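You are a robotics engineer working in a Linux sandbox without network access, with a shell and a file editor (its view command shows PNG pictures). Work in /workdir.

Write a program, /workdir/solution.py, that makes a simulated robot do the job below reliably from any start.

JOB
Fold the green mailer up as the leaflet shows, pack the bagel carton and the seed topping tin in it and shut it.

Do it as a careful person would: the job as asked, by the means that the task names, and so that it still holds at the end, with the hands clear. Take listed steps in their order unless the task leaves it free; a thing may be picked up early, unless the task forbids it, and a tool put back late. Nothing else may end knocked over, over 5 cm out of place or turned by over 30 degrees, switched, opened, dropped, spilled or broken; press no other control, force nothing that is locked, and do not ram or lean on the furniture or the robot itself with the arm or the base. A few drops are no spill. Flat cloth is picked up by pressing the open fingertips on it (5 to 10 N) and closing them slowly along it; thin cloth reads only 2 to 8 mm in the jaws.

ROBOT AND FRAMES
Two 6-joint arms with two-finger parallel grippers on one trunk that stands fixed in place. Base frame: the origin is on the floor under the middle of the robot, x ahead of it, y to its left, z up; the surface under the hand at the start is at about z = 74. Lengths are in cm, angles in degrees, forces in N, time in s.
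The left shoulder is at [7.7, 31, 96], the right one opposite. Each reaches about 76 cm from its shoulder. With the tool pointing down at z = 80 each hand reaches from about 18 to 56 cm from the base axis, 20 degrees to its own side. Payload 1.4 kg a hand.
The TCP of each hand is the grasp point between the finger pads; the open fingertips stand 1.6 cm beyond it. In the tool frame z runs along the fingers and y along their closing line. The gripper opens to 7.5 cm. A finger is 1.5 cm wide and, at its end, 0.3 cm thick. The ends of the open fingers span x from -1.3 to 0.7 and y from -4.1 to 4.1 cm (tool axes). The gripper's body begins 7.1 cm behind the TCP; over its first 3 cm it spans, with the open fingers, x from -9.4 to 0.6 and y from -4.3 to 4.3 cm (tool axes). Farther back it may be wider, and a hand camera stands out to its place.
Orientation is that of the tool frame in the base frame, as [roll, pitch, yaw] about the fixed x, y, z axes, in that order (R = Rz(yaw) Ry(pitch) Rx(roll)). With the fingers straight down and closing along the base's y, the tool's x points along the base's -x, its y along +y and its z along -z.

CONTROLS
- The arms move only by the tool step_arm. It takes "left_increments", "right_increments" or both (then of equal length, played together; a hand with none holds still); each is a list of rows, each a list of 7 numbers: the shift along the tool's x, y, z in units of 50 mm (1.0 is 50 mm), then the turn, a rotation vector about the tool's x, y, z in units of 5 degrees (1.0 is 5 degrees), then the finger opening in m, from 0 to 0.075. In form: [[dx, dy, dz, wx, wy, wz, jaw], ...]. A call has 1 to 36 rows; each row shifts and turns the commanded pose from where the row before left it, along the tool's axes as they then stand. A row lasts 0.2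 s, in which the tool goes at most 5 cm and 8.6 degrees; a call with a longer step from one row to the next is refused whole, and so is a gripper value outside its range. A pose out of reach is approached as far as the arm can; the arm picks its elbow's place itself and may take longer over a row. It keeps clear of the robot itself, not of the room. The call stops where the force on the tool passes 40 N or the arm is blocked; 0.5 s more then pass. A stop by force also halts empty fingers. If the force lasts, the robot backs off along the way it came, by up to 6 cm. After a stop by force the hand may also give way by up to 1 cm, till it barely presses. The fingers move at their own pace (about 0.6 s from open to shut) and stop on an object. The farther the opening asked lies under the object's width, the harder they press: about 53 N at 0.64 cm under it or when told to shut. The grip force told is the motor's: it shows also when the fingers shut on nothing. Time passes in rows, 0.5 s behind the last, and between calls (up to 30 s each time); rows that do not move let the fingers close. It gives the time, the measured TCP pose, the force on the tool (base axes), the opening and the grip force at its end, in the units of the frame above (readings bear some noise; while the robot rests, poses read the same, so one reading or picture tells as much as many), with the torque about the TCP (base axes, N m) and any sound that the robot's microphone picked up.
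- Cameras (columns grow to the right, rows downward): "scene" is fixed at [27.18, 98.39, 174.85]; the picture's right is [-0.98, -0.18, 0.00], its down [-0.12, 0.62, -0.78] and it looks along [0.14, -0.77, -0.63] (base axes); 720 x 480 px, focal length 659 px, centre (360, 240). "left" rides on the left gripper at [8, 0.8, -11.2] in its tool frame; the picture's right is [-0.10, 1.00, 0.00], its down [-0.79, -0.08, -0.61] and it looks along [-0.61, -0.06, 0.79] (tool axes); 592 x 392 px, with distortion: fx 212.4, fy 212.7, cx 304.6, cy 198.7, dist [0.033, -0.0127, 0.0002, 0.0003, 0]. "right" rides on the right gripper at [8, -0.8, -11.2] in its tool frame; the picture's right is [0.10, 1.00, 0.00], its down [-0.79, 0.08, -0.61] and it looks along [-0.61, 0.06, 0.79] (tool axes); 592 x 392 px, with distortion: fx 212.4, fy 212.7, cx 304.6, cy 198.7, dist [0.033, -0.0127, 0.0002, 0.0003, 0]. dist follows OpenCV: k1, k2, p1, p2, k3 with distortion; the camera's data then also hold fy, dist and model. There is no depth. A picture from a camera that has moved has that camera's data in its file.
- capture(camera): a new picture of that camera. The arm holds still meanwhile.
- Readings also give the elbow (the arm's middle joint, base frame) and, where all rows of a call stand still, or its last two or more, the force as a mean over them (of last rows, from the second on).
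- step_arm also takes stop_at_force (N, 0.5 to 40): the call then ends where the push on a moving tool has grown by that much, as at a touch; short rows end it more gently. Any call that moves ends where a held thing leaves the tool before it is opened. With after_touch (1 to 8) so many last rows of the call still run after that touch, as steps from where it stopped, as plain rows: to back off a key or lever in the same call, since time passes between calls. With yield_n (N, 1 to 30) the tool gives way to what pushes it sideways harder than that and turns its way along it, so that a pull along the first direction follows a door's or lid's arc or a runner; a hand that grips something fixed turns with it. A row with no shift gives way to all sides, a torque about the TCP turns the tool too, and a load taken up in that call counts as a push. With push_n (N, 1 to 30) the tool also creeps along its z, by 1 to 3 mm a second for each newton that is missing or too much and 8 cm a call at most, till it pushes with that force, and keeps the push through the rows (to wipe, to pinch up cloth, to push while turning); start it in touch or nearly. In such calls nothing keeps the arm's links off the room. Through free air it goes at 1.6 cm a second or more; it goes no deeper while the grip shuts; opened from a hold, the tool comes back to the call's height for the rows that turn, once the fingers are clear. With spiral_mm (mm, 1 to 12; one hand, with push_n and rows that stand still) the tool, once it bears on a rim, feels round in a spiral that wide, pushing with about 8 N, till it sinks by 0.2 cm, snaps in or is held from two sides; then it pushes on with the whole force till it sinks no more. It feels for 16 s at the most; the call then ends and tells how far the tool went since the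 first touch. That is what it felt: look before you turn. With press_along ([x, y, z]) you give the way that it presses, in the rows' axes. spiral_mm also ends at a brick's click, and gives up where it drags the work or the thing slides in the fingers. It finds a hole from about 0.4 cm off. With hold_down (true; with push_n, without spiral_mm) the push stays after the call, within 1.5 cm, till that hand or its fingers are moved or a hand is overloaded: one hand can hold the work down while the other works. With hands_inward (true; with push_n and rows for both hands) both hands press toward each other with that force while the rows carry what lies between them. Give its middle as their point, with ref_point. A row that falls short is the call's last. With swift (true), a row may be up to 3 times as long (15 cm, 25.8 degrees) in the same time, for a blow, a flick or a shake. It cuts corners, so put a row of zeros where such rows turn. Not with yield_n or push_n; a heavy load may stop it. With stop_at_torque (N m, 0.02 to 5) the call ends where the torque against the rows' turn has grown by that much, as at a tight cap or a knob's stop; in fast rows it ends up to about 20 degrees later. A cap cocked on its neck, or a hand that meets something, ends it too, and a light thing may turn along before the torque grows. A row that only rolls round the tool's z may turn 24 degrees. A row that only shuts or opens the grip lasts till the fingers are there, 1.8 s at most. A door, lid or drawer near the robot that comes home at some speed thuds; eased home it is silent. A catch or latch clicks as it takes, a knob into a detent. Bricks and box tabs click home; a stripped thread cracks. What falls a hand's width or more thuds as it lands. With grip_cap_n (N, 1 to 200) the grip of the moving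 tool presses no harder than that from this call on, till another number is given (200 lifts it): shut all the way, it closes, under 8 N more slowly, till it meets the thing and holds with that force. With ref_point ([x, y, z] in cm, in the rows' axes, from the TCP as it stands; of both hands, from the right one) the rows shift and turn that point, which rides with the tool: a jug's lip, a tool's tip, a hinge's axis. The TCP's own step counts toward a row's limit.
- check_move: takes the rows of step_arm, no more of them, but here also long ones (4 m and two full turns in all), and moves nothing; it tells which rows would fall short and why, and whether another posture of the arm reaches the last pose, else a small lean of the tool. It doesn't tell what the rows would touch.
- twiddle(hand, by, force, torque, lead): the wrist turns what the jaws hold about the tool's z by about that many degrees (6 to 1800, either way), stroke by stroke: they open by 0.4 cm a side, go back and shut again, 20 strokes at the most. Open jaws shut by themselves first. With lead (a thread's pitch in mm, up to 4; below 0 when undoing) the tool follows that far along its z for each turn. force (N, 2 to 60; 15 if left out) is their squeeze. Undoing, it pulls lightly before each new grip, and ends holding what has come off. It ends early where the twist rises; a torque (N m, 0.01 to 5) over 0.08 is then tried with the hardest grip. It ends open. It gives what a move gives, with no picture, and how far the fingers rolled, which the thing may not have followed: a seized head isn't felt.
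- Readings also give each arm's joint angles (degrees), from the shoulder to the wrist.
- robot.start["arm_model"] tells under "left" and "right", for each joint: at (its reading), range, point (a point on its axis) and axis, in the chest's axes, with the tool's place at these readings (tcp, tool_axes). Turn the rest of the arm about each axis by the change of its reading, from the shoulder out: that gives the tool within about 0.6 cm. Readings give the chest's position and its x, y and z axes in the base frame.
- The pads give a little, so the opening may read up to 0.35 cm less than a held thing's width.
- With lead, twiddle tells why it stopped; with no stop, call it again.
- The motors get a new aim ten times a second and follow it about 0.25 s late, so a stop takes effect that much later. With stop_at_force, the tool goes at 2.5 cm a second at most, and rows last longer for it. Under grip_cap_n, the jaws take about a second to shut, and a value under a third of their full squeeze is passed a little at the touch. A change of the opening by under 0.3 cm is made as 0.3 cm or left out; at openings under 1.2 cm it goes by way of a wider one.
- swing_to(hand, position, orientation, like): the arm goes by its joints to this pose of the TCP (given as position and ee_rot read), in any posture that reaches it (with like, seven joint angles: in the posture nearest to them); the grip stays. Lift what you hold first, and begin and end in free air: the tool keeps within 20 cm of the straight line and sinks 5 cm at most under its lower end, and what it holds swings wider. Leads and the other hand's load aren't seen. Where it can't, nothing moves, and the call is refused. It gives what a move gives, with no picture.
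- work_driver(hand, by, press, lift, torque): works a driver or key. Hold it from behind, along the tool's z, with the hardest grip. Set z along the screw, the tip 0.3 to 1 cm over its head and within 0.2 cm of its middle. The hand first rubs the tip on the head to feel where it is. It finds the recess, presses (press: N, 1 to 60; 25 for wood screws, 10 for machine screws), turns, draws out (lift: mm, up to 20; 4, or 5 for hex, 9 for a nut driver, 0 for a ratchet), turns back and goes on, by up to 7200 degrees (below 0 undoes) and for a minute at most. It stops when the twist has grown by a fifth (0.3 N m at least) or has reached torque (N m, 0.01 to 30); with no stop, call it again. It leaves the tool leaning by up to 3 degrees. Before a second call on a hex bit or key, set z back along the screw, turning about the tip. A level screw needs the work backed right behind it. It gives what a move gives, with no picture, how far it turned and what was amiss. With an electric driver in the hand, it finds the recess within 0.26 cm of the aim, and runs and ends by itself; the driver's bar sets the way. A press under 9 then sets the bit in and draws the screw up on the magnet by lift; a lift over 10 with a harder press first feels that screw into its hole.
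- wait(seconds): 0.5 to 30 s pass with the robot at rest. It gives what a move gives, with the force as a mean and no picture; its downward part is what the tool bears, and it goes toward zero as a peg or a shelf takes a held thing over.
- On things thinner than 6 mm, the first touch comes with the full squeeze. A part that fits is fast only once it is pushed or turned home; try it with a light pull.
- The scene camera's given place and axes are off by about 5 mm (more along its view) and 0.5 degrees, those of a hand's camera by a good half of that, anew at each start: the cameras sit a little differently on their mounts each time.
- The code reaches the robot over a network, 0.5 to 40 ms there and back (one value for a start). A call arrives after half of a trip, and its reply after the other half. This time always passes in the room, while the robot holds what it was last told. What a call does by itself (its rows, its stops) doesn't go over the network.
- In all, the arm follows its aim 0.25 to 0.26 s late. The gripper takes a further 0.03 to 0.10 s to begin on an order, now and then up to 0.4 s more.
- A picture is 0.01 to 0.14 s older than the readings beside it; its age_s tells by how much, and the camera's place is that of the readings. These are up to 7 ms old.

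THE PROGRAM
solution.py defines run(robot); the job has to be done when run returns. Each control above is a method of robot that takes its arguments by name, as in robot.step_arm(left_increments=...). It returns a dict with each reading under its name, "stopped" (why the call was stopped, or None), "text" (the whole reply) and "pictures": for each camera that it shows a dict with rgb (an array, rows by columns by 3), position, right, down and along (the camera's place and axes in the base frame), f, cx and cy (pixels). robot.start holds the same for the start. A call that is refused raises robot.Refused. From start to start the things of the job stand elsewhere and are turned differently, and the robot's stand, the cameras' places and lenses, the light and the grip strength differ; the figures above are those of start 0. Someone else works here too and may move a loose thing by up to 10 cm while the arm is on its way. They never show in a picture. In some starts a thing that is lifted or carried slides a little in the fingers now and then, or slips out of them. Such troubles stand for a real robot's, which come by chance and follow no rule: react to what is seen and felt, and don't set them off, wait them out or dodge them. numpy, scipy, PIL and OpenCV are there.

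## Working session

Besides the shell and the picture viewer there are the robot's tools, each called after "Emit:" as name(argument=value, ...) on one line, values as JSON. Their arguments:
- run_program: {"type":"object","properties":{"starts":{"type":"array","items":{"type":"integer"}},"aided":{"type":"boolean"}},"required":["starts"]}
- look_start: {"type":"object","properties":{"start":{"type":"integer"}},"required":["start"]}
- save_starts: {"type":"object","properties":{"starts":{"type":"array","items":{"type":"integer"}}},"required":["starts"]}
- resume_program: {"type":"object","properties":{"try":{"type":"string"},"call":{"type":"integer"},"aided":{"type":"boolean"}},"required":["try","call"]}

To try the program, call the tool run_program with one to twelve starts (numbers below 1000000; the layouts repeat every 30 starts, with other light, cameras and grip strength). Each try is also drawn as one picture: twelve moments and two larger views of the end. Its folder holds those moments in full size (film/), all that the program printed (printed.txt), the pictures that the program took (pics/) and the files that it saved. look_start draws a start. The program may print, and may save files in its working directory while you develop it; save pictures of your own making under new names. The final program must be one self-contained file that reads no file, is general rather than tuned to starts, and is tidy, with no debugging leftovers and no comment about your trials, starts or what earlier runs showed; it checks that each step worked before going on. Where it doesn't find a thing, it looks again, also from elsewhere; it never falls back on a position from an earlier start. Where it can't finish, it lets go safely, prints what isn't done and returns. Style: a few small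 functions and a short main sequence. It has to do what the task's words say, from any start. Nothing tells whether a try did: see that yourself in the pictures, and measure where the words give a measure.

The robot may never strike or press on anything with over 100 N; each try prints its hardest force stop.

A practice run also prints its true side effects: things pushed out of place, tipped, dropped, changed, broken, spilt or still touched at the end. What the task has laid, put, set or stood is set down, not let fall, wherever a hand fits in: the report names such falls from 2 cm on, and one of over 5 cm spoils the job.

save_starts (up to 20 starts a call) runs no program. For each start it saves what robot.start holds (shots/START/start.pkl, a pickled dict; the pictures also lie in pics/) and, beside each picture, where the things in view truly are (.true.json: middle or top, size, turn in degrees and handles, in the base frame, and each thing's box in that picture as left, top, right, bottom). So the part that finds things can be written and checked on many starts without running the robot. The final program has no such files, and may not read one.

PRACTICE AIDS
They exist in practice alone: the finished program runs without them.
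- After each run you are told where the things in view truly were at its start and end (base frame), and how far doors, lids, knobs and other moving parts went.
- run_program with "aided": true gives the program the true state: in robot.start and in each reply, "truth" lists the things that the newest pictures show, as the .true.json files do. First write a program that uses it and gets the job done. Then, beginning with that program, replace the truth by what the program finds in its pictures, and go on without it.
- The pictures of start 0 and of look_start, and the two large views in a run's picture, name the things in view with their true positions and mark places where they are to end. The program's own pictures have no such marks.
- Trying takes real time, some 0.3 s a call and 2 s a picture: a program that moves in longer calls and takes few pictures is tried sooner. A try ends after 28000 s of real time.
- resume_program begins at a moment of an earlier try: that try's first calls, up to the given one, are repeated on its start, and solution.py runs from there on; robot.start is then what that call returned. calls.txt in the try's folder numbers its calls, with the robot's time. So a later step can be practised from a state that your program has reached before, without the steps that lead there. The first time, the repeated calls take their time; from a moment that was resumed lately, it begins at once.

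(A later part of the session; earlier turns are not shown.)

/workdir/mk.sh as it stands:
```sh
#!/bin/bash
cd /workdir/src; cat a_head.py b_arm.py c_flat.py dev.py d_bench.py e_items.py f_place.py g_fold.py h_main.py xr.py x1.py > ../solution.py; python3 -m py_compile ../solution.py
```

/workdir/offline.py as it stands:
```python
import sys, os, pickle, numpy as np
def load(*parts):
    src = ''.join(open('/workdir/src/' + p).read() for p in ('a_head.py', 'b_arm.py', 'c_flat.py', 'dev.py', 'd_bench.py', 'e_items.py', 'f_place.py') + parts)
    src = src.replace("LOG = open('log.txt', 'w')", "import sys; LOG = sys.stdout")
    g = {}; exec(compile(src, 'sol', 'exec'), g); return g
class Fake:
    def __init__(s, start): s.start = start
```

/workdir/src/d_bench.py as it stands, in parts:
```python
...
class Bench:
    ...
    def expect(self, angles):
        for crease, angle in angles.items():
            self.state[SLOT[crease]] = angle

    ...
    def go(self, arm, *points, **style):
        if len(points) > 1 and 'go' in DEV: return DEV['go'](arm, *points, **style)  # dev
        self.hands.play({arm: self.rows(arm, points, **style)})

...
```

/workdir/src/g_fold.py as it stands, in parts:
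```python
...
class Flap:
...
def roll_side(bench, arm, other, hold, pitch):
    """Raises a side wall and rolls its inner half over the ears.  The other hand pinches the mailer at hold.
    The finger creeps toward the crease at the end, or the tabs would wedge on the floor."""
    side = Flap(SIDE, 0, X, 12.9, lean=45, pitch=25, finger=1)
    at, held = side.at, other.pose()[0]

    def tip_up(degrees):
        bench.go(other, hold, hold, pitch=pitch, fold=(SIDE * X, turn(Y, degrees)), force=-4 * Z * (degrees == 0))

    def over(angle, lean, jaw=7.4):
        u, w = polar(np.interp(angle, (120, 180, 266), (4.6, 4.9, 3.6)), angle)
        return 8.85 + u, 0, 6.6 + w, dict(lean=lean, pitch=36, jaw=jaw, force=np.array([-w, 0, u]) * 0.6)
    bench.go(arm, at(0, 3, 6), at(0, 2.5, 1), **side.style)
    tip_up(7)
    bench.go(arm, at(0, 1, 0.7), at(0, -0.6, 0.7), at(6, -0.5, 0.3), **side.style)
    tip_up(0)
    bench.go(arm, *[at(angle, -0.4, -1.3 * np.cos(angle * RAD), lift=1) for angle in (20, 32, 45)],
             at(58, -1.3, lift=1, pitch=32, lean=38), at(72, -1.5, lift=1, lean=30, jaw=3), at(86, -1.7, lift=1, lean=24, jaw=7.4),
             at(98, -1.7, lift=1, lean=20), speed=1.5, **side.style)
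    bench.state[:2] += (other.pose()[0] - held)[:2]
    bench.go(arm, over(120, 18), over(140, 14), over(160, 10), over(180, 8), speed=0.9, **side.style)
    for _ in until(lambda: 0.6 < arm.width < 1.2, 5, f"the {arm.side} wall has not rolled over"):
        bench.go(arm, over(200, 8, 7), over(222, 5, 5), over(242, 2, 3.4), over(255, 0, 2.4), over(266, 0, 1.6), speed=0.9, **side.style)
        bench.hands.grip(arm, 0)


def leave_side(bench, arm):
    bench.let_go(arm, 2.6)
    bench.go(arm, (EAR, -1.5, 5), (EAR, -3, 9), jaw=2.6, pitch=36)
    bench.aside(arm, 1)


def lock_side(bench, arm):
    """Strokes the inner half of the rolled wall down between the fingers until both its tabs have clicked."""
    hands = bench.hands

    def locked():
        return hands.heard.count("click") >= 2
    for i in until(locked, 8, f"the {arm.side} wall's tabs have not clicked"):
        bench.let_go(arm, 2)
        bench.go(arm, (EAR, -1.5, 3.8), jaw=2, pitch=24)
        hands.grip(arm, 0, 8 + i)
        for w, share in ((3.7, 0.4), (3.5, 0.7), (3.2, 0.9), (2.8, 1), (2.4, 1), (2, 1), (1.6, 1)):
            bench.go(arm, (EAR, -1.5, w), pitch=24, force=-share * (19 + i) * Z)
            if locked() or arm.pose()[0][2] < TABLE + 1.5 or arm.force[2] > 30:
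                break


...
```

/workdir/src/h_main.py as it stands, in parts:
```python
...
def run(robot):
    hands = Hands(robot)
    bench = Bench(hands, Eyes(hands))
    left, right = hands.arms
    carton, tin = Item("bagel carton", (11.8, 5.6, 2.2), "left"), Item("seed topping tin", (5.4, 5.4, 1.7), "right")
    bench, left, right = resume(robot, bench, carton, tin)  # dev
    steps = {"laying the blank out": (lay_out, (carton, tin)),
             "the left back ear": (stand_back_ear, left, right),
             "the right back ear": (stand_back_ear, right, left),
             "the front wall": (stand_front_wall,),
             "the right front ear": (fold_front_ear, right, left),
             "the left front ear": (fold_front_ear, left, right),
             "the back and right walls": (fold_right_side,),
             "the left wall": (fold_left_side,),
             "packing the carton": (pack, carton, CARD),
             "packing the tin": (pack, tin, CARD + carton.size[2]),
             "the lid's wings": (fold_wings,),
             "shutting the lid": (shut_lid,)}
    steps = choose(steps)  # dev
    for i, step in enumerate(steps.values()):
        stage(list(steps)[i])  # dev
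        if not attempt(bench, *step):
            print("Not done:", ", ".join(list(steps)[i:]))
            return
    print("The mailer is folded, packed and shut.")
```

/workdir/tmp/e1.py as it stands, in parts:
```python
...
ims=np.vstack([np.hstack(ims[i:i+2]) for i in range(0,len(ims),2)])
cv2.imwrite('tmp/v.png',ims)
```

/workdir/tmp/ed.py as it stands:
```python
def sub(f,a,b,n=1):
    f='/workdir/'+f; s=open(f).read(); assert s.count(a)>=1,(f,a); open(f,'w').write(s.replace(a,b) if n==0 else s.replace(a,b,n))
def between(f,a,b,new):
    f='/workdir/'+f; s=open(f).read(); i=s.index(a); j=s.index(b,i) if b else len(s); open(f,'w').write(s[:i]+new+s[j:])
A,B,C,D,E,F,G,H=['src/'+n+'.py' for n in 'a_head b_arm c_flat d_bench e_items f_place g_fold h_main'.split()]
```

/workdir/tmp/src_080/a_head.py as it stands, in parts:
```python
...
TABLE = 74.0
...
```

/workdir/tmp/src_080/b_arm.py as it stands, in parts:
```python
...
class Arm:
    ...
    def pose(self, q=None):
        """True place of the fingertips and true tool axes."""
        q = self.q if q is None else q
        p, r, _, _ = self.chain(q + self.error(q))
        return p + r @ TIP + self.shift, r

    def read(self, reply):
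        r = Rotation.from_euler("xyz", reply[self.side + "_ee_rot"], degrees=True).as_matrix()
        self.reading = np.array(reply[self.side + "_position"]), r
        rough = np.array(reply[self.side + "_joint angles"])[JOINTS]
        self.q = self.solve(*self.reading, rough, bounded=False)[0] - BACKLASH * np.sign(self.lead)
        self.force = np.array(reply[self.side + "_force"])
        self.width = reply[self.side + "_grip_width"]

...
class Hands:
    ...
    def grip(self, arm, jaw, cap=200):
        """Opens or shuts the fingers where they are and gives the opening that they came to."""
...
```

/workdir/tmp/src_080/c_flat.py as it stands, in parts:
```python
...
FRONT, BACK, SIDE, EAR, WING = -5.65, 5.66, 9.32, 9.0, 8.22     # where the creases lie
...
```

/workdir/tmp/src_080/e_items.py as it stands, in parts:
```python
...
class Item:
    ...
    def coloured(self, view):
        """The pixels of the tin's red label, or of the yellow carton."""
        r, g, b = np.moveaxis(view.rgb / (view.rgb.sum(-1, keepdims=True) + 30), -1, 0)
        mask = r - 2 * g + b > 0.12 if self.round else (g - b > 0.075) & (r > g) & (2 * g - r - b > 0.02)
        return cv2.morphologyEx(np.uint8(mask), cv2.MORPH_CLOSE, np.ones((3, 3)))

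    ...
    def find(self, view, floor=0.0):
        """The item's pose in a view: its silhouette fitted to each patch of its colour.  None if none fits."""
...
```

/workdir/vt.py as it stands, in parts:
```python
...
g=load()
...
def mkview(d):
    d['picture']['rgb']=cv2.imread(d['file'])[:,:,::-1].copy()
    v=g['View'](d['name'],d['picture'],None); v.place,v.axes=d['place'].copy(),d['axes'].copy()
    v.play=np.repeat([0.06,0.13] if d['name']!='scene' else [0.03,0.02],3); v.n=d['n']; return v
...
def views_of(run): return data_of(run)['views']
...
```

```bash
cd /workdir && sed -n '/STAGE right/,$p' runs/085_start16/log.txt | sed -e 's/  */ /g' | cut -c1-190 | sed -n '14,75p'
```

```text
 SEE (38.8 0.1 -89.8) err (-0.10 0.06 0.16) 352 back=89/90 
216 R(24.7 -0.2 1.0) e(0.0 -0.2 0.0) F(2 -1 2) j0.0/41 
217 L(-9.6 2.9 3.5) e(-0.2 0.0 0.0) F(2 1 -0) j0.2/56 M(39.5 0.3 -87 tilt6) lbe=87 low=6 
218 R(21.6 -0.4 1.5) e(-0.1 -0.4 -0.1) F(0 2 -6) j0.0/42 
219 L(-9.2 2.7 3.5) e(-0.1 -0.2 -0.0) F(-4 -2 6) j0.2/56 M(39.4 0.3 -87) lbe=88 riw=4 row=9 rwt=5 
220 R(11.3 -0.0 10.0) e(0.0 -0.0 0.2) F(5 -4 1) j7.3/0 M(39.5 0.2 -87) lbe=87 rbe=90 riw=10 row=90 rwt=12 
221 R(8.4 -0.3 5.7) e(0.7 -0.3 -0.4) F(2 -1 4) j7.3/0 fw=84 riw=12 rwt=87 
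222 R(9.1 0.1 3.2) e(-0.3 0.1 0.2) F(-3 1 -1) j1.8/19 M(39.7 -0.1 -86) lbe=86 rfe=90 riw=82 rwt=83 
223 R(9.2 0.1 3.3) e(-0.2 0.2 0.3) F(-1 -1 1) j1.3/41 M(39.7 0.0 -86) lbe=87 riw=100 rwt=72 
224 R(9.4 0.1 3.4) e(0.0 0.1 0.3) F(-2 0 0) j0.9/56 M(39.6 0.0 -86 tilt1) riw=112 rwt=68 
225 R(9.4 0.1 3.3) e(0.0 0.1 0.3) F(-2 -0 -0) j0.9/56 M(39.6 -0.1 -86 tilt1) 
226 R(9.3 -0.0 3.3) e(-0.2 -0.1 -0.0) F(-0 -1 -2) j0.9/56 M(39.6 -0.1 -86) 
227 R(9.3 0.0 3.3) e(-0.2 -0.0 -0.0) F(-3 2 -2) j2.0/1 riw=101 row=89 
228 R(8.7 -1.3 3.9) e(-0.3 0.2 0.1) F(4 -5 0) j2.0/2 M(39.2 0.2 -89) lbe=90 rbe=89 rfe=89 riw=94 rwt=67 
229 R(8.9 -1.3 3.9) e(-0.1 0.2 0.1) F(3 -3 1) j1.2/8 M(39.1 0.2 -89) rbe=90 rfe=90 riw=104 row=90 rwt=70 
230 R(8.9 -1.3 3.9) e(-0.1 0.2 0.1) F(2 -2 1) j1.2/8 
231 R(9.0 -1.4 3.8) e(-0.0 0.1 0.1) F(-1 4 11) j1.2/8 
232 R(9.1 -1.4 3.7) e(0.1 0.1 0.2) F(2 2 15) j1.2/9 
233 R(9.2 -1.4 3.3) e(0.2 0.1 0.1) F(2 -3 19) j1.3/12 
234 R(9.1 -2.7 0.3) e(0.1 -1.2 -2.5) F(-0 1 -1) j1.1/4 M(39.2 0.1 -90 tilt1) riw=109 rwt=69 stopped in row 1 (right hand): the held thing left the tool; the commanded pose is now the measure
TROUBLE something slipped from the fingers 234
235 L(-8.5 2.8 3.7) e(0.0 -0.0 -0.0) F(-5 -3 3) j0.2/56 
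236 L(-8.5 2.8 3.6) e(0.1 -0.1 -0.1) F(-3 -2 2) j5.0/0 M(39.2 0.2 -90) bw=82 lbe=89 riw=110 rwt=70 
237 L(-8.7 2.7 15.3) e(-0.2 -0.1 -0.4) F(2 2 -4) j5.0/0 l=-2 
238 R(9.1 -2.7 0.3) e(-0.1 -0.0 -0.0) F(-1 2 4) j0.9/4 
239 R(9.9 -2.8 0.4) e(0.7 -0.1 0.1) F(-0 1 4) j5.0/0 M(39.3 0.7 -90) riw=106 rwt=68 
240 R(10.1 -3.1 12.0) e(0.2 -0.4 -0.4) F(1 -0 -5) j5.0/2 M(37.7 -3.1 -89 tilt20) bw=77 fw=77 rbe=89 rfe=89 riw=85 row=88 rwt=54 
241 L(-8.7 2.6 15.9) e(-0.1 -0.1 -0.4) F(-1 0 -3) j5.0/0 
242 L(-19.0 -1.0 13.6) e(0.0 -0.1 -0.4) F(-0 -8 -3) j7.0/0 
243 R(10.3 -3.5 12.8) e(0.2 -0.4 -0.2) F(1 -0 -3) j5.0/2 M(37.3 -3.4 -89 tilt21) 
244 R(19.1 -1.2 13.9) e(0.1 -0.2 -0.1) F(-1 -2 -1) j7.0/0 M(33.3 -11.5 -50 tilt31) bw=42 fw=74 rbe=85 riw=60 row=52 rwt=38 
 SEE (38.4 -11.8 -50.5) err (5.05 -0.32 -0.52) 80 front=84/74 back=89/42 rbe=90/85 ro=1/52 rt=0/38 ri=0/60 !!
 SEE (38.3 -11.7 -50.7) err (4.99 -0.25 -0.66) 97 front=84/74 back=89/42 rbe=90/85 ro=119/52 rt=0/38 ri=0/60 !!
STAGE left 250
 SEE (38.2 -11.7 -50.4) err (4.94 -0.23 -0.37) 84 front=84/74 back=89/42 lo=19/0 rbe=90/85 ro=90/52 rt=0/38 ri=0/60 !!
254 R(10.3 2.3 4.9) e(1.3 2.3 2.3) F(-0 -1 5) j3.0/0 M(44.0 -6.9 -57 tilt4) bw=41 fw=85 rfe=65 riw=76 row=11 rwt=55 
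255 R(9.9 2.2 4.6) e(0.9 2.2 2.0) F(1 1 5) j0.2/56 M(44.7 -8.4 -55) bw=40 fw=82 lbe=89 rfe=95 riw=64 row=22 rwt=46 
 SEE (47.5 -12.5 -54.2) err (2.77 -4.12 0.77) 115 back=89/40 lo=19/0 rfe=90/95 rbe=90/85 ro=90/22 rt=0/46 ri=0/64 !!
258 L(-26.7 1.6 7.0) e(-2.0 1.6 6.0) F(1 -0 0) j0.9/0 ["left hand out of reach, approached as far as the arm can: row 13 (row 13: the arm would meet the robot's body; short by 0.7 cm and 4.0
TROUBLE an arm was stopped 258
259 L(-26.7 1.6 6.9) e(0.0 0.0 -0.2) F(-1 0 2) j0.0/43 
260 L(-26.6 1.6 6.8) e(0.1 -0.0 -0.3) F(-2 0 2) j5.0/0 
261 L(-26.7 1.5 18.5) e(-0.1 -0.1 -0.2) F(0 1 -6) j5.0/0 
262 R(3.7 -4.1 4.7) e(-0.1 0.1 0.1) F(-1 -5 1) j0.2/56 
263 R(4.0 -4.1 4.7) e(0.2 0.1 0.1) F(-0 -2 1) j5.0/0 M(44.7 -8.6 -54) rfe=91 riw=61 row=19 rwt=43 
264 R(3.9 -4.2 16.5) e(-0.0 -0.1 -0.2) F(1 1 -3) j5.0/0 riw=60 row=22 rwt=42 
265 L(-26.7 1.5 19.3) e(-0.0 -0.1 -0.3) F(1 1 -2) j5.0/0 
266 L(-16.1 10.2 13.8) e(-0.1 -0.1 -0.2) F(-6 -2 -0) j7.1/0 bw=40 
267 R(4.0 -4.3 17.2) e(0.0 -0.2 -0.3) F(1 0 -3) j5.0/0 lfe=90 
268 R(14.8 -12.1 14.1) e(-0.1 -0.2 0.2) F(-3 -2 -1) j7.0/0 
 SEE (47.6 -12.6 -53.8) err (2.91 -4.04 0.25) 216 back=89/40 lo=19/0 rbe=90/85 ro=90/22 rt=0/42 ri=0/60 !!
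 SEE (47.6 -12.7 -54.0) err (2.92 -4.07 0.05) 218 back=89/40 lo=2/0 rbe=90/85 ro=90/22 rt=0/42 ri=0/60 !!
275 R(9.1 -0.2 2.9) e(0.2 -0.2 0.3) F(-3 -8 3) j3.0/0 M(45.4 -7.8 -49) fw=82 rbe=85 riw=91 row=7 rwt=66 
276 R(9.3 0.1 2.9) e(0.3 0.1 0.3) F(-0 -1 2) j0.0/38 M(45.4 -7.3 -51) bw=41 riw=76 row=8 rwt=56 
TROUBLE the fingers have missed the right wall 276
277 L(-16.2 10.4 13.9) e(-0.0 0.1 0.0) F(1 2 1) j7.1/0 
278 L(-16.3 10.3 13.8) e(-0.0 0.1 0.0) F(-1 0 1) j7.5/0 
279 L(-16.4 10.5 26.0) e(-0.1 0.1 0.1) F(-4 -1 -1) j7.5/0 M(45.4 -7.2 -51) riw=75 
280 R(9.6 0.2 3.0) e(0.3 0.1 0.1) F(-3 -6 2) j0.0/39 riw=71 row=9 rwt=52 
281 R(9.6 0.2 3.0) e(0.3 0.1 0.1) F(-1 -2 1) j5.0/0 M(44.6 -4.5 -55) bw=40 riw=69 row=11 rwt=51 
282 R(9.6 -0.1 14.7) e(-0.1 -0.3 -0.4) F(-1 -3 -3) j5.0/0 riw=64 row=20 rwt=46 
283 L(-16.4 10.4 26.7) e(-0.1 -0.0 -0.3) F(1 1 -0) j7.5/0 
```

```bash
cd /workdir && sed -n '1,30p' runs/085_start12/log.txt | sed -e 's/  */ /g' | cut -c1-150 | tail -16; cat > tmp/e3.py <<'E'
import sys; sys.path.insert(0,'/workdir')
from vt import *
it=g['Item']("bagel carton", (11.8, 5.6, 2.2), "left")
ims=[]
for d in views_of('085_start12'):
    if 14<d['n']<=24 and len(ims)<6:
        v=mkview(d); m=it.coloured(v); im=v.picture['rgb'][:,:,::-1].copy(); im[m>0]=(255,0,255)
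        print(d['n'],d['name'],it.find(v)); ims.append(cv2.resize(im,(540,360)))
while len(ims)<6: ims.append(ims[0]*0)
cv2.imwrite('tmp/v.png',np.vstack([np.hstack(ims[:3]),np.hstack(ims[3:])]))
E
python3 tmp/e3.py
```

```text
21 L(52.3 25.8 95.9) e(-0.2 -0.1 0.0) F(-15 1 -5) j7.5/0 
23 L(33.7 51.9 95.8) e(-0.3 -0.1 -0.2) F(7 5 4) j7.5/0 
TROUBLE the bagel carton is not to be seen 24
25 L(33.5 51.9 95.8) e(-0.2 -0.0 -0.1) F(1 0 -0) j7.5/0 
26 L(33.5 51.9 95.8) e(-0.2 -0.0 -0.1) F(3 1 1) j7.5/0 
MISS left 4.2 at [ 33.47 51.87 107.78] q [-37.18 22.6 58.14 85.85 92.36 3.53]
27 R(24.2 -45.8 92.0) e(0.0 0.0 -0.0) F(-0 0 -2) j0.0/40 
28 R(24.2 -45.9 92.1) e(0.0 -0.0 0.1) F(1 -2 -1) j5.0/0 
29 R(24.2 -45.7 104.0) e(0.0 0.1 -0.1) F(-3 3 -5) j5.0/0 
30 L(33.2 51.9 96.6) e(-0.2 0.0 -0.2) F(-3 -2 -3) j7.5/0 
31 L(33.6 17.8 88.0) e(-0.3 0.0 0.0) F(-1 0 3) j7.2/0 
MISS right 0.5 at [ 24.25 -45.75 105. ] q [-41.29 -6.03 88.92 83.06 91.44 -5.13]
MISS right 0.6 at [ 24.25 -45.75 105. ] q [-41.29 -5.88 88.71 83.06 91.44 -5.13]
32 R(24.6 -46.0 104.8) e(-0.0 0.1 -0.2) F(-1 1 -2) j5.0/0 
33 R(33.9 -20.4 87.7) e(-0.0 -0.2 -0.3) F(0 -1 3) j7.1/0 
 SEE (35.0 -1.2 -125.1) err (-0.00 -0.00 -0.10) 603 
16 scene None
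18 left None
20 left None
22 left None
24 left None
```

View /workdir/tmp/v.png

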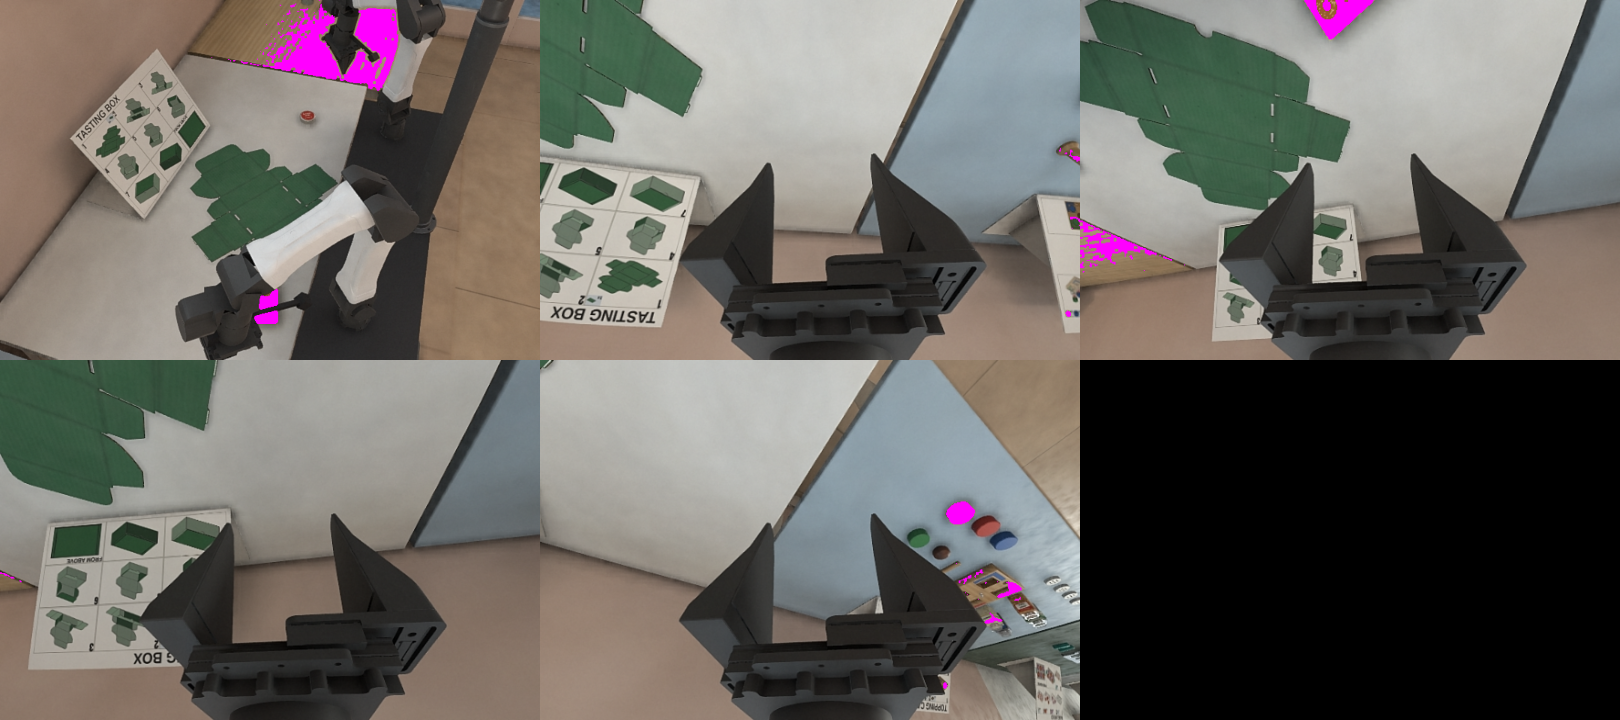

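```bash
cd /workdir && cat > tmp/s1.py <<'E'
import glob,re,sys,json
for d in sorted(glob.glob('runs/08[045]*')):
    L=open(d+'/log.txt').read().split('\n'); st=None; out={}
    ang={}
    for i,l in enumerate(L):
        if l.startswith('STAGE'): st=l.split()[1]
        for k,v in re.findall(r' ([lr](?:iw|wt))=(-?\d+)',l):
            if 'SEE' not in l: ang[k]=int(v)
        if st in('right','left'):
            s=st[0]
            m=re.match(r'\d+ +%s\((\S+) (\S+) (\S+)\) e\((\S+) (\S+) (\S+)\) F\((\S+) (\S+) (\S+)\) j(\S+)/(\d+)'%s.upper(),l)
            if m and ang.get(s+'iw',0)>85 and abs(float(m[2])-float(m[5])+1.5)<0.15:
                aim=float(m[3])-float(m[6]); j=float(m[10]); o=out.setdefault(st,[])
                if abs(aim-3.8)<0.08 and j<1.7: 
                    t='| j%.1f/%s %d+%d'%(j,m[11],ang[s+'wt'],ang[s+'iw'])
                    if o and o[-1].startswith('|'): o[-1]=t
                    else: o.append(t)
                elif aim<3.75 and j<1.7: o.append('%.1f/%s'%(float(m[3]),m[9])+'*'*l.count('click'))
    for st,o in out.items(): print(d[5:],st[0],' '.join(x for i,x in enumerate(o) if x[0]=='|' or i+1==len(o) or o[i+1][0]=='|' or '*' in x)[:230])
import numpy as np
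P={}
for i in range(30):
    for t in json.load(open(f'shots/{i}/pics/000_scene.true.json')):
        if t['name'] in('bagel carton','seed topping tin'): P.setdefault(t['name'],[]).append(t['centre'][:2])
for k,v in P.items(): print(k,len(v),np.min(v,0),np.max(v,0))
E
python3 tmp/s1.py
```

```text
080_start5 r | j1.3/9 72+100 1.2/7 | j0.9/12 76+105 2.0/14**
080_start5 l | j0.9/20 79+102 3.5/14**
080_start6 r | j1.3/9 71+102 1.3/7 | j1.0/12 78+103 3.2/14**
080_start6 l | j0.9/33 78+103 3.0/28**
080_start7 r | j1.1/8 70+105 0.4/7 | j0.9/11 75+105 2.9/18**
080_start7 l | j0.9/12 75+105 3.6/15**
080_start8 r | j1.0/5 68+110 3.8/7 | j0.9/31 69+111 3.0/31 | j0.9/12 69+111 2.0/16**
080_start8 l | j0.9/22 77+104 3.7/22**
084_start1 r | j1.4/9 73+98 1.2/7 | j0.9/12 70+110 3.0/14** 3.0/4
084_start1 l | j1.4/7 73+98 0.6/8 | j1.4/10 72+100 0.4/8 | j1.3/8 71+102 1.1/7 | j0.9/13 76+104 3.4/15**
084_start10 r | j1.4/6 72+99 0.4/8 | j0.9/22 69+111 2.8/28**
084_start10 l | j0.9/30 78+103 2.8/31 | j0.9/25 80+101 3.5/9
084_start11 r | j1.3/10 69+106 1.6/23 | j1.0/21 76+104 3.0/27**
084_start11 l | j0.9/28 76+104 3.0/29**
084_start2 r | j1.4/8 72+101 1.3/8 | j1.2/6 70+106 2.7/11**
084_start2 l | j0.9/20 77+103 3.4/22**
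084_start4 r | j1.3/6 70+104 1.2/14 | j1.3/7 70+103 2.6/26**
084_start4 l | j0.9/28 78+102 3.0/31**
084_start9 r | j1.4/5 73+98 0.7/9 | j0.9/12 69+111 3.3/14**
084_start9 l | j0.9/10 78+102 2.4/14**
085_start13 r | j1.3/8 71+101 0.9/1
085_start13 l | j0.9/25 68+112 2.6/29 | j0.9/24 71+109 2.2/29 | j0.9/23 71+109 1.9/27 | j0.9/15 71+109 1.3/15 | j0.9/14 72+108 1.2/17 | j0.9/12 71+109 1.1/17 | j0.9/14 72+108 1.5/17 | j0.9/15 73+108 1.5/18
085_start14 r | j1.2/8 70+104 0.5/8**
085_start14 l | j1.4/8 73+98 0.8/10 | j1.3/8 70+104 0.7/9 | j0.9/10 76+104 3.3/12**
085_start15 r 0.5/6 | j0.9/21 76+104 2.9/24**
085_start15 l | j0.9/21 75+105 3.1/25**
085_start16 r | j1.2/8 70+104 0.3/-1
085_start17 r | j1.4/6 72+100 0.4/13 | j0.9/19 77+103 3.2/23**
085_start17 l | j0.9/19 78+102 3.5/23**Traceback (most recent call last):
  File "/workdir/tmp/s1.py", line 24, in <module>
    if t['name'] in('bagel carton','seed topping tin'): P.setdefault(t['name'],[]).append(t['centre'][:2])
       ~^^^^^^^^
TypeError: string indices must be integers, not 'str'
```

```bash
cd /workdir && cat > tmp/p1.py <<'E'
from ed import *
sub(G,'''        hands.grip(arm, 0, 8 + i)
        for w, share in ((3.7, 0.4), (3.5, 0.7), (3.2, 0.9), (2.8, 1), (2.4, 1), (2, 1), (1.6, 1)):
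            bench.go(arm, (EAR, -1.5, w), pitch=24, force=-share * (19 + i) * Z)
            if locked() or arm.pose()[0][2] < TABLE + 1.5 or arm.force[2] > 30:
                break
''','''        hands.grip(arm, 0)
        hands.grip(arm, 0, 12 + 2 * i)
        with suppress(Trouble):
            for w, share in ((3.7, 0.4), (3.5, 0.7), (3.2, 0.9), (2.8, 1), (2.4, 1), (2, 1), (1.6, 1)):
                bench.go(arm, (EAR, -1.5, w), pitch=24, force=-share * (19 + i) * Z)
                if locked() or arm.pose()[0][2] < TABLE + 1.5 or arm.force[2] > 30:
                    break
''')
E
cd tmp && python3 p1.py; cd ..; cat > src/x1.py <<'E'
FROM, UNTIL, SLOW, STRICT = ('085_start16',225,'left'), 'left', (), True
def custom(b, items):
    L, R = b.hands.arms; b.hands.heard = ''
    lock_side(b, R)
    b.expect({"front": 89, "right outer": 90, "right top": 80, "right inner": 100})
    leave_side(b, R); leave_side(b, L)
E
./mk.sh; python3 - <<'E'
import json,numpy as np
P={}
for i in range(30):
    j=json.load(open(f'/workdir/shots/{i}/pics/000_scene.true.json'))
    for t in (j if isinstance(j,list) else j['things']):
        if t['name'] in('bagel carton','seed topping tin'): P.setdefault(t['name'],[]).append(t.get('centre',t.get('middle'))[:2])
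for k,v in P.items(): print(k,len(v),np.min(v,0),np.max(v,0))
E
```

```text
bagel carton 30 [26.9 18.2] [61.9 45.2]
seed topping tin 30 [ 28.7 -54.3] [ 67.5 -17.8]
```

Emit:
resume_program(try="085_start16", call=225, aided=true)

```text
start 16: the program ran to its end; ended at 371 s after 73 calls; force stops 0; side effects: none; picture: runs/086_start16/film.png
truly, at the start (base frame, cm): green mailer middle [34.8, -3.0, 74.1], turned -127.0 degrees; bagel carton middle [48.3, 30.5, 75.1], turned 86.0 degrees; green mailer inside top [35.2, -3.2, 74.3], turned -127.0 degrees; seed topping tin middle [29.8, -44.8, 74.8], turned 103.0 degrees; green mailer right wall top middle [25.2, -15.8, 74.1], turned to 0.0 degrees (shut 90.0, open 0.0); green mailer right outer wall middle [27.3, -13.0, 74.1], turned to -0.0 degrees (shut 90.0, open 0.0); green mailer right inner wall middle [23.2, -18.5, 74.1], turned to 0.0 degrees (shut 90.0, open 0.0); green mailer right back ear middle [34.9, -17.4, 74.1], turned to 0.0 degrees (shut 90.0, open 0.0); green mailer right front ear middle [21.0, -7.0, 74.1], turned to -0.0 degrees (shut 90.0, open 0.0); green mailer right lid wing middle [42.5, -21.9, 74.1], turned to 0.0 degrees (shut 90.0, open 0.0); green mailer back wall middle [41.9, -8.3, 74.1], turned to -0.0 degrees (shut 90.0, open 0.0); green mailer front wall middle [27.8, 2.3, 74.1], turned to 0.0 degrees (shut 90.0, open 0.0); green mailer lid middle [48.8, -13.5, 74.1], turned to -0.0 degrees (shut 90.0, open 0.0); green mailer left back ear middle [48.7, 1.0, 74.1], turned to 0.0 degrees (shut 90.0, open 0.0); green mailer left outer wall middle [42.4, 7.0, 74.1], turned to -0.0 degrees (shut 90.0, open 0.0); green mailer tuck flap middle [55.4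, -18.4, 74.1], turned to -0.0 degrees (shut 90.0, open 0.0)
truly, at the end (base frame, cm): green mailer middle [39.1, 0.3, 74.1], turned -90.0 degrees; bagel carton middle [47.2, 36.9, 75.1], turned -180.0 degrees; seed topping tin middle [29.8, -44.8, 74.8], turned 103.0 degrees; green mailer left lid wing middle [45.0, 10.8, 86.0], turned to 0.0 degrees (shut 90.0, open 0.0); green mailer right lid wing middle [44.9, -10.3, 86.0], turned to 0.2 degrees (shut 90.0, open 0.0); green mailer left wall top middle [39.2, 9.3, 80.5], turned to 79.7 degrees (shut 90.0, open 0.0); green mailer right wall top middle [39.1, -8.7, 80.5], turned to 78.4 degrees (shut 90.0, open 0.0); green mailer left outer wall middle [39.2, 9.7, 77.3], turned to 89.6 degrees (shut 90.0, open 0.0); green mailer left inner wall middle [39.2, 8.9, 77.5], turned to 99.5 degrees (shut 90.0, open 0.0); green mailer right outer wall middle [39.1, -9.0, 77.3], turned to 89.7 degrees (shut 90.0, open 0.0); green mailer left back ear middle [42.4, 9.3, 77.2], turned to 89.5 degrees (shut 90.0, open 0.0); green mailer right inner wall middle [39.1, -8.3, 77.5], turned to 100.8 degrees (shut 90.0, open 0.0); green mailer right back ear middle [42.3, -8.7, 77.2], turned to 89.5 degrees (shut 90.0, open 0.0); green mailer lid middle [45.0, 0.3, 85.9], turned to 0.4 degrees (shut 90.0, open 0.0); green mailer tuck flap middle [45.1, 0.3, 94.2], turned to 0.1 degrees (shut 90.0, open 0.0); green mailer front wall middle [33.4, 0.3, 77.3], turned to 88.9 degrees (shut 90.0, open 0.0)
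truly, parts that move: green mailer right wall top turns from 90 (shut) to 0 (open) degrees: 0 at the start, 0 to 86.7 on the way, 78.4 at the end; green mailer right outer wall turns from 90 (shut) to 0 (open) degrees: -0 at the start, -0 to 90.4 on the way, 89.7 at the end; green mailer right inner wall turns from 90 (shut) to 0 (open) degrees: 0 at the start, 0 to 111.7 on the way, 100.8 at the end; green mailer right back ear turns from 90 (shut) to 0 (open) degrees: 0 at the start, 0 to 172 on the way, 89.5 at the end; green mailer right front ear turns from 90 (shut) to 0 (open) degrees: -0 at the start, -37.7 to 172 on the way, 89.5 at the end; green mailer right lid wing turns from 90 (shut) to 0 (open) degrees: 0 at the start, -0.1 to 0.2 on the way, 0.2 at the end; green mailer back wall turns from 90 (shut) to 0 (open) degrees: -0 at the start, -0.1 to 90.4 on the way, 88.9 at the end; green mailer front wall turns from 90 (shut) to 0 (open) degrees: 0 at the start, 0 to 149.8 on the way, 88.9 at the end
The mailer is folded, packed and shut.
```

```bash
cd /workdir && wc -l src/* && cat src/x1.py && cat src/a_head.py src/b_arm.py
```

```text
   51 src/a_head.py
  219 src/b_arm.py
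  271 src/c_flat.py
  126 src/d_bench.py
   82 src/dev.py
  142 src/e_items.py
  131 src/f_place.py
  341 src/g_fold.py
   61 src/h_main.py
    6 src/x1.py
   17 src/xr.py
 1447 total
FROM, UNTIL, SLOW, STRICT = ('085_start16',225,'left'), 'left', (), True
def custom(b, items):
    L, R = b.hands.arms; b.hands.heard = ''
    lock_side(b, R)
    b.expect({"front": 89, "right outer": 90, "right top": 80, "right inner": 100})
    leave_side(b, R); leave_side(b, L)
"""Folds a roll-end mailer from its flat blank, packs a carton and a tin in it and shuts it.

Lengths are in cm, angles in degrees.  Points on the mailer are (u, v, w): u to the right along
the front wall, v from the front wall to the back wall, w up, from the middle of its floor.
"""
import re
from contextlib import suppress

import cv2
import numpy as np
from scipy.ndimage import map_coordinates
from scipy.spatial.transform import Rotation

TABLE = 74.0
X, Y, Z = np.eye(3)
RAD = np.pi / 180


class Trouble(Exception):
    """The job cannot go on."""


def unit(a):
    a = np.asarray(a, float)
    return a / (np.linalg.norm(a, axis=-1, keepdims=True) + 1e-12)


def turn(axis, degrees):
    x, y, z = unit(axis)
    k = np.array([[0, -z, y], [z, 0, -x], [-y, x, 0]])
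    return np.eye(3) + np.sin(degrees * RAD) * k + (1 - np.cos(degrees * RAD)) * k @ k


def rotation(vector):
    return turn(vector, np.linalg.norm(vector))


def rotvec(matrix):
    return cv2.Rodrigues(matrix)[0].ravel() / RAD


def frame(z, x):
    """Tool axes with the fingers along z and the camera side as near to x as can be."""
    z = unit(z)
    x = unit(x - z * (z @ x))
    return np.c_[x, np.cross(z, x), z]


def wrap(degrees):
    return (degrees + 180) % 360 - 180


# ---------------------------------------------------------------- arms

JOINTS = [0, 1, 3, 4, 5, 6]
FRICTION = np.array([0.4, 0.72, 0.55, 0.62, 0.55, 0.5])    # lag of each moving joint, degrees
BACKLASH = np.array([0.16, 0.04, 0, 0.04, 0.07, 0.09])    # the unread part of that lag
STIFFNESS = np.array([80, 80, 80, 10, 10, 10]) * RAD      # N m per degree
SAG = np.array([0, 0.05, 0.07, 0.36, 0.35, 0])            # unread give, degrees per N m
MASSES = np.array([1.2, 1.0, 0.45, 0.4, 0.7])
HOME = np.array([0, 28, 119, 31, 90, 0.0])                # posture in which the read position is right
USUAL_OFFSET = np.array([0, -0.6, -0.1, 0, 0, 0])
TIP = np.array([0.1, 0.0, 1.6])                           # end of the shut fingers, tool axes


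class Arm:
    """Kinematics of one arm, with the errors of its readings as far as they are known."""

    def __init__(self, side, start):
        model, chest = start["arm_model"][side], np.array(start["chest position"])
        self.side, self.sign = side, 1 if side == "right" else -1
        self.at = np.array(model["at"])[JOINTS]
        self.low, self.high = np.array(model["range"])[JOINTS].T + [[2.0], [-2.0]]
        self.points = np.array(model["point"])[JOINTS] + chest
        self.axes = unit(np.array(model["axis"])[JOINTS])
        self.tcp = np.array(model["tcp"]) + chest
        self.tool = Rotation.from_matrix(np.array(model["tool_axes"]).T).as_matrix()
        self.lead = np.zeros(6)
        self.correct(np.zeros(6))
        self.read(start)
        self.aim, self.command = self.q.copy(), self.reading
        self.jaw = min(start[side + "_grip_width"], 7.5)

    def chain(self, q):
        """Tool place and axes, and each joint's point and axis."""
        r, t, points, axes = np.eye(3), np.zeros(3), [], []
        for point, axis, angle in zip(self.points, self.axes, q - self.at):
            points.append(r @ point + t)
            axes.append(r @ axis)
            r = r @ turn(axis, angle)
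            t = points[-1] - r @ point
        return r @ self.tcp + t, r @ self.tool, np.array(points), np.array(axes)

    def error(self, q):
        """True joint angles less the read ones."""
        p, r, points, axes = self.chain(q)
        centres = np.vstack([(points[1:4] + points[2:5]) / 2, points[5], p + r @ [-4, 0, -8]])
        moment = np.cumsum((centres * MASSES[:, None])[::-1], 0)[::-1]
        lever = moment - np.cumsum(MASSES[::-1])[::-1, None] * points[1:]
        torque = -0.0981 * (lever[:, 1] * axes[1:, 0] - lever[:, 0] * axes[1:, 1])
        return self.offset + SAG * np.r_[0, torque]

    def correct(self, offset):
        self.offset = USUAL_OFFSET + offset
        self.shift = self.chain(HOME)[0] - self.chain(HOME + self.error(HOME))[0]

    def jacobian(self, q, point):
        """Shift of a point on the tool and turn of the tool for a degree of each joint."""
        _, _, points, axes = self.chain(q)
        return np.vstack([np.cross(axes, point - points).T * RAD, axes.T])

    def solve(self, p, r, q, bounded=True):
        """Joint angles near q that put the model's tool at a pose, and by how far they miss."""
        best = q, np.inf
        for _ in range(25):
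            now, axes_now, points, axes = self.chain(q)
            miss = np.r_[p - now, 0.25 * rotvec(r @ axes_now.T)]
            size = np.linalg.norm(miss)
            if size < best[1]:
                best = q, size
            if size < 0.005:
                break
            j = np.vstack([np.cross(axes, now - points).T * RAD, 0.25 * axes.T])
            step = j.T @ np.linalg.solve(j @ j.T + (1e-4 + 0.002 * min(size, 2)) * np.eye(6), miss)
            q = q + step * min(1, 25 / np.abs(step).max())
            if bounded:
                q = np.clip(q, self.low, self.high)
        return best

    def joints_for(self, tip, r, near):
        """Readings at which the fingertips truly are at a pose."""
        q, miss = self.solve(tip - r @ TIP - self.shift, r, near + self.offset)
        return np.clip(q - self.error(q - self.offset), self.low, self.high), miss

    def reaches(self, tip, r):
        """Whether a pose is in reach with room to spare in every joint."""
        q, miss = self.joints_for(tip, r, np.r_[self.aim[0], 30, 90, 40, 90, 0])
        return miss < 0.1 and min((q - self.low).min(), (self.high - q).min()) > 4

    def pose(self, q=None):
        """True place of the fingertips and true tool axes."""
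        q = self.q if q is None else q
        p, r, _, _ = self.chain(q + self.error(q))
        return p + r @ TIP + self.shift, r

    def read(self, reply):
        r = Rotation.from_euler("xyz", reply[self.side + "_ee_rot"], degrees=True).as_matrix()
        self.reading = np.array(reply[self.side + "_position"]), r
        rough = np.array(reply[self.side + "_joint angles"])[JOINTS]
        self.q = self.solve(*self.reading, rough, bounded=False)[0] - BACKLASH * np.sign(self.lead)
        self.force = np.array(reply[self.side + "_force"])
        self.width = reply[self.side + "_grip_width"]

    def facing(self, tip, pitch, roll=0):
        """Tool axes leaning out from the shoulder by pitch, the camera on the shoulder's side."""
        out = unit((tip - self.points[0]) * [1, 1, 0])
        return frame(out * np.sin(pitch * RAD) - Z * np.cos(pitch * RAD), -out - Z * 1e-3) @ turn(Z, roll)


class Hands:
    """Moves both arms along fingertip paths, making up for their friction and their errors."""

    def __init__(self, robot):
        self.robot = robot
        self.left, self.right = Arm("left", robot.start), Arm("right", robot.start)
        self.arms = self.left, self.right
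        self.heard = ""

    def line(self, arm, waypoints, speed=4.0, spin=7.0):
        """Joint rows through waypoints (tip, axes[, jaw[, force]]), in straight lines."""
        q, jaw0, rows = arm.aim, arm.jaw, []
        p0, r0 = arm.pose(q)
        for p, r, *rest in waypoints:
            jaw = jaw0 if not rest or rest[0] is None else rest[0]
            force = rest[1] if len(rest) > 1 else None
            swing = rotvec(r @ r0.T)
            n = max(1, int(np.ceil(max(np.linalg.norm(p - p0) / speed, np.linalg.norm(swing) / spin, abs(jaw - jaw0) / 2) - 0.01)))
            for k in np.arange(1, n + 1) / n:
                q, miss = arm.joints_for(p0 + k * (p - p0), rotation(k * swing) @ r0, q)
                if miss > 0.3 and k == 1: note(f"MISS {arm.side} {miss:.1f} at {p0 + k * (p - p0)} q {q}")  # dev
                if miss > 3:
                    raise Trouble("a place is out of reach")
                rows.append((q, jaw0 + k * (jaw - jaw0), force))
            p0, r0, jaw0 = p, r, jaw
        return rows

    def swing(self, arm, tip, r, jaw=None):
        """Joint rows straight through joint space to a pose."""
        goal, miss = arm.joints_for(tip, r, np.r_[arm.aim[0], 30, 90, 40, 90, 0])
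        if miss > 0.3: note(f"MISS swing {arm.side} {miss:.1f} at {tip} q {goal}")  # dev
        if miss > 3:
            raise Trouble("a place is out of reach")
        n = int(np.abs(goal - arm.aim).max() / 5) + 1
        return [(arm.aim + (goal - arm.aim) * k / n, arm.jaw if jaw is None else jaw, None) for k in range(1, n + 1)]

    def play(self, plans, **options):
        """Runs joint rows {arm: [(q, jaw, force)]}; the shorter plan waits at its end."""
        poses = {}
        for arm, rows in plans.items():
            poses[arm], at = [], arm.q.copy()
            for q, jaw, force in rows:
                moving = np.abs(q - at) > 0.08
                arm.lead = np.where(moving, np.sign(q - at) * FRICTION, arm.lead)
                at = np.where(moving, q, at)
                goal = q + arm.lead
                if force is not None:
                    goal = goal + np.asarray(force) @ arm.jacobian(q, arm.pose(q)[0])[:3] / RAD / 100 / STIFFNESS
                poses[arm].append((*arm.chain(np.clip(goal, arm.low - 1, arm.high + 1))[:2], jaw))
                arm.aim, arm.jaw = q, jaw
        self.send(poses, **options)

    def send(self, poses, **options):
        """Commands the read poses {arm: [(place, axes, jaw)]}, going on where something slips from the jaws."""
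        done, count = 0, max(map(len, poses.values()))
        while done < count:
            rows, ends = {arm: [] for arm in poses}, []
            for i in range(done, count):
                goals = {arm: path[min(i, len(path) - 1)] for arm, path in poses.items()}
                n = 1 + int(max(max(np.linalg.norm(p - arm.command[0]) / 4.8,
                                    np.linalg.norm(rotvec(arm.command[1].T @ r)) / 8.3) for arm, (p, r, _) in goals.items()))
                if len(ends) + n > 36:
                    break
                ends += [i] * (n - 1) + [i + 1]
                for arm, (p, r, jaw) in goals.items():
                    p0, r0 = arm.command
                    spin = rotvec(r0.T @ r) / n
                    for k in range(n):
                        shift = (r0 @ rotation(k * spin)).T @ (p - p0) / n
                        rows[arm].append([*map(float, shift / 5), *map(float, spin / 5), float(jaw) / 100])
                    arm.command = p, r
            try:
                reply = self.robot.step_arm(**{arm.side + "_increments": r for arm, r in rows.items()}, **options)
            except self.robot.Refused as refusal:
                raise Trouble(str(refusal))
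            for arm in self.arms:
                arm.read(reply)
            self.heard += reply["text"]
            done = ends[-1]
            trace(self, reply, list(poses))  # dev
            if reply["stopped"] or "out of reach" in reply["text"]:
                slip = re.search(r"row (\d+) \((\w+) hand.*left the tool", reply["stopped"] or "")
                for arm in self.arms if reply["stopped"] else poses:
                    arm.command = arm.reading
                if not slip or getattr(self, slip[2]).jaw < 0.5:
                    for arm in self.arms:
                        arm.aim = arm.q.copy()
                    raise Trouble("something slipped from the fingers" if slip else "an arm was stopped")
                done = ends[int(slip[1]) - 1]

    def go(self, arm, *waypoints, **pace):
        self.play({arm: self.line(arm, waypoints, **pace)})

    def grip(self, arm, jaw, cap=200):
        """Opens or shuts the fingers where they are and gives the opening that they came to."""
        arm.jaw, before = jaw, np.inf
        while abs(arm.width - before) > 0.1:
            before = arm.width
            self.send({arm: [(*arm.command, jaw)]}, grip_cap_n=cap)
            if abs(arm.width - jaw) < 0.3:
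                break
        return arm.width

    def settle(self, *arms, within=0.15):
        """Repeats the last aim until the fingertips are there."""
        for _ in range(3):
            off = [a for a in arms if np.linalg.norm(a.pose()[0] - a.pose(a.aim)[0]) > within]
            if not off:
                break
            self.play({a: [(a.aim, a.jaw, None)] for a in off})
```

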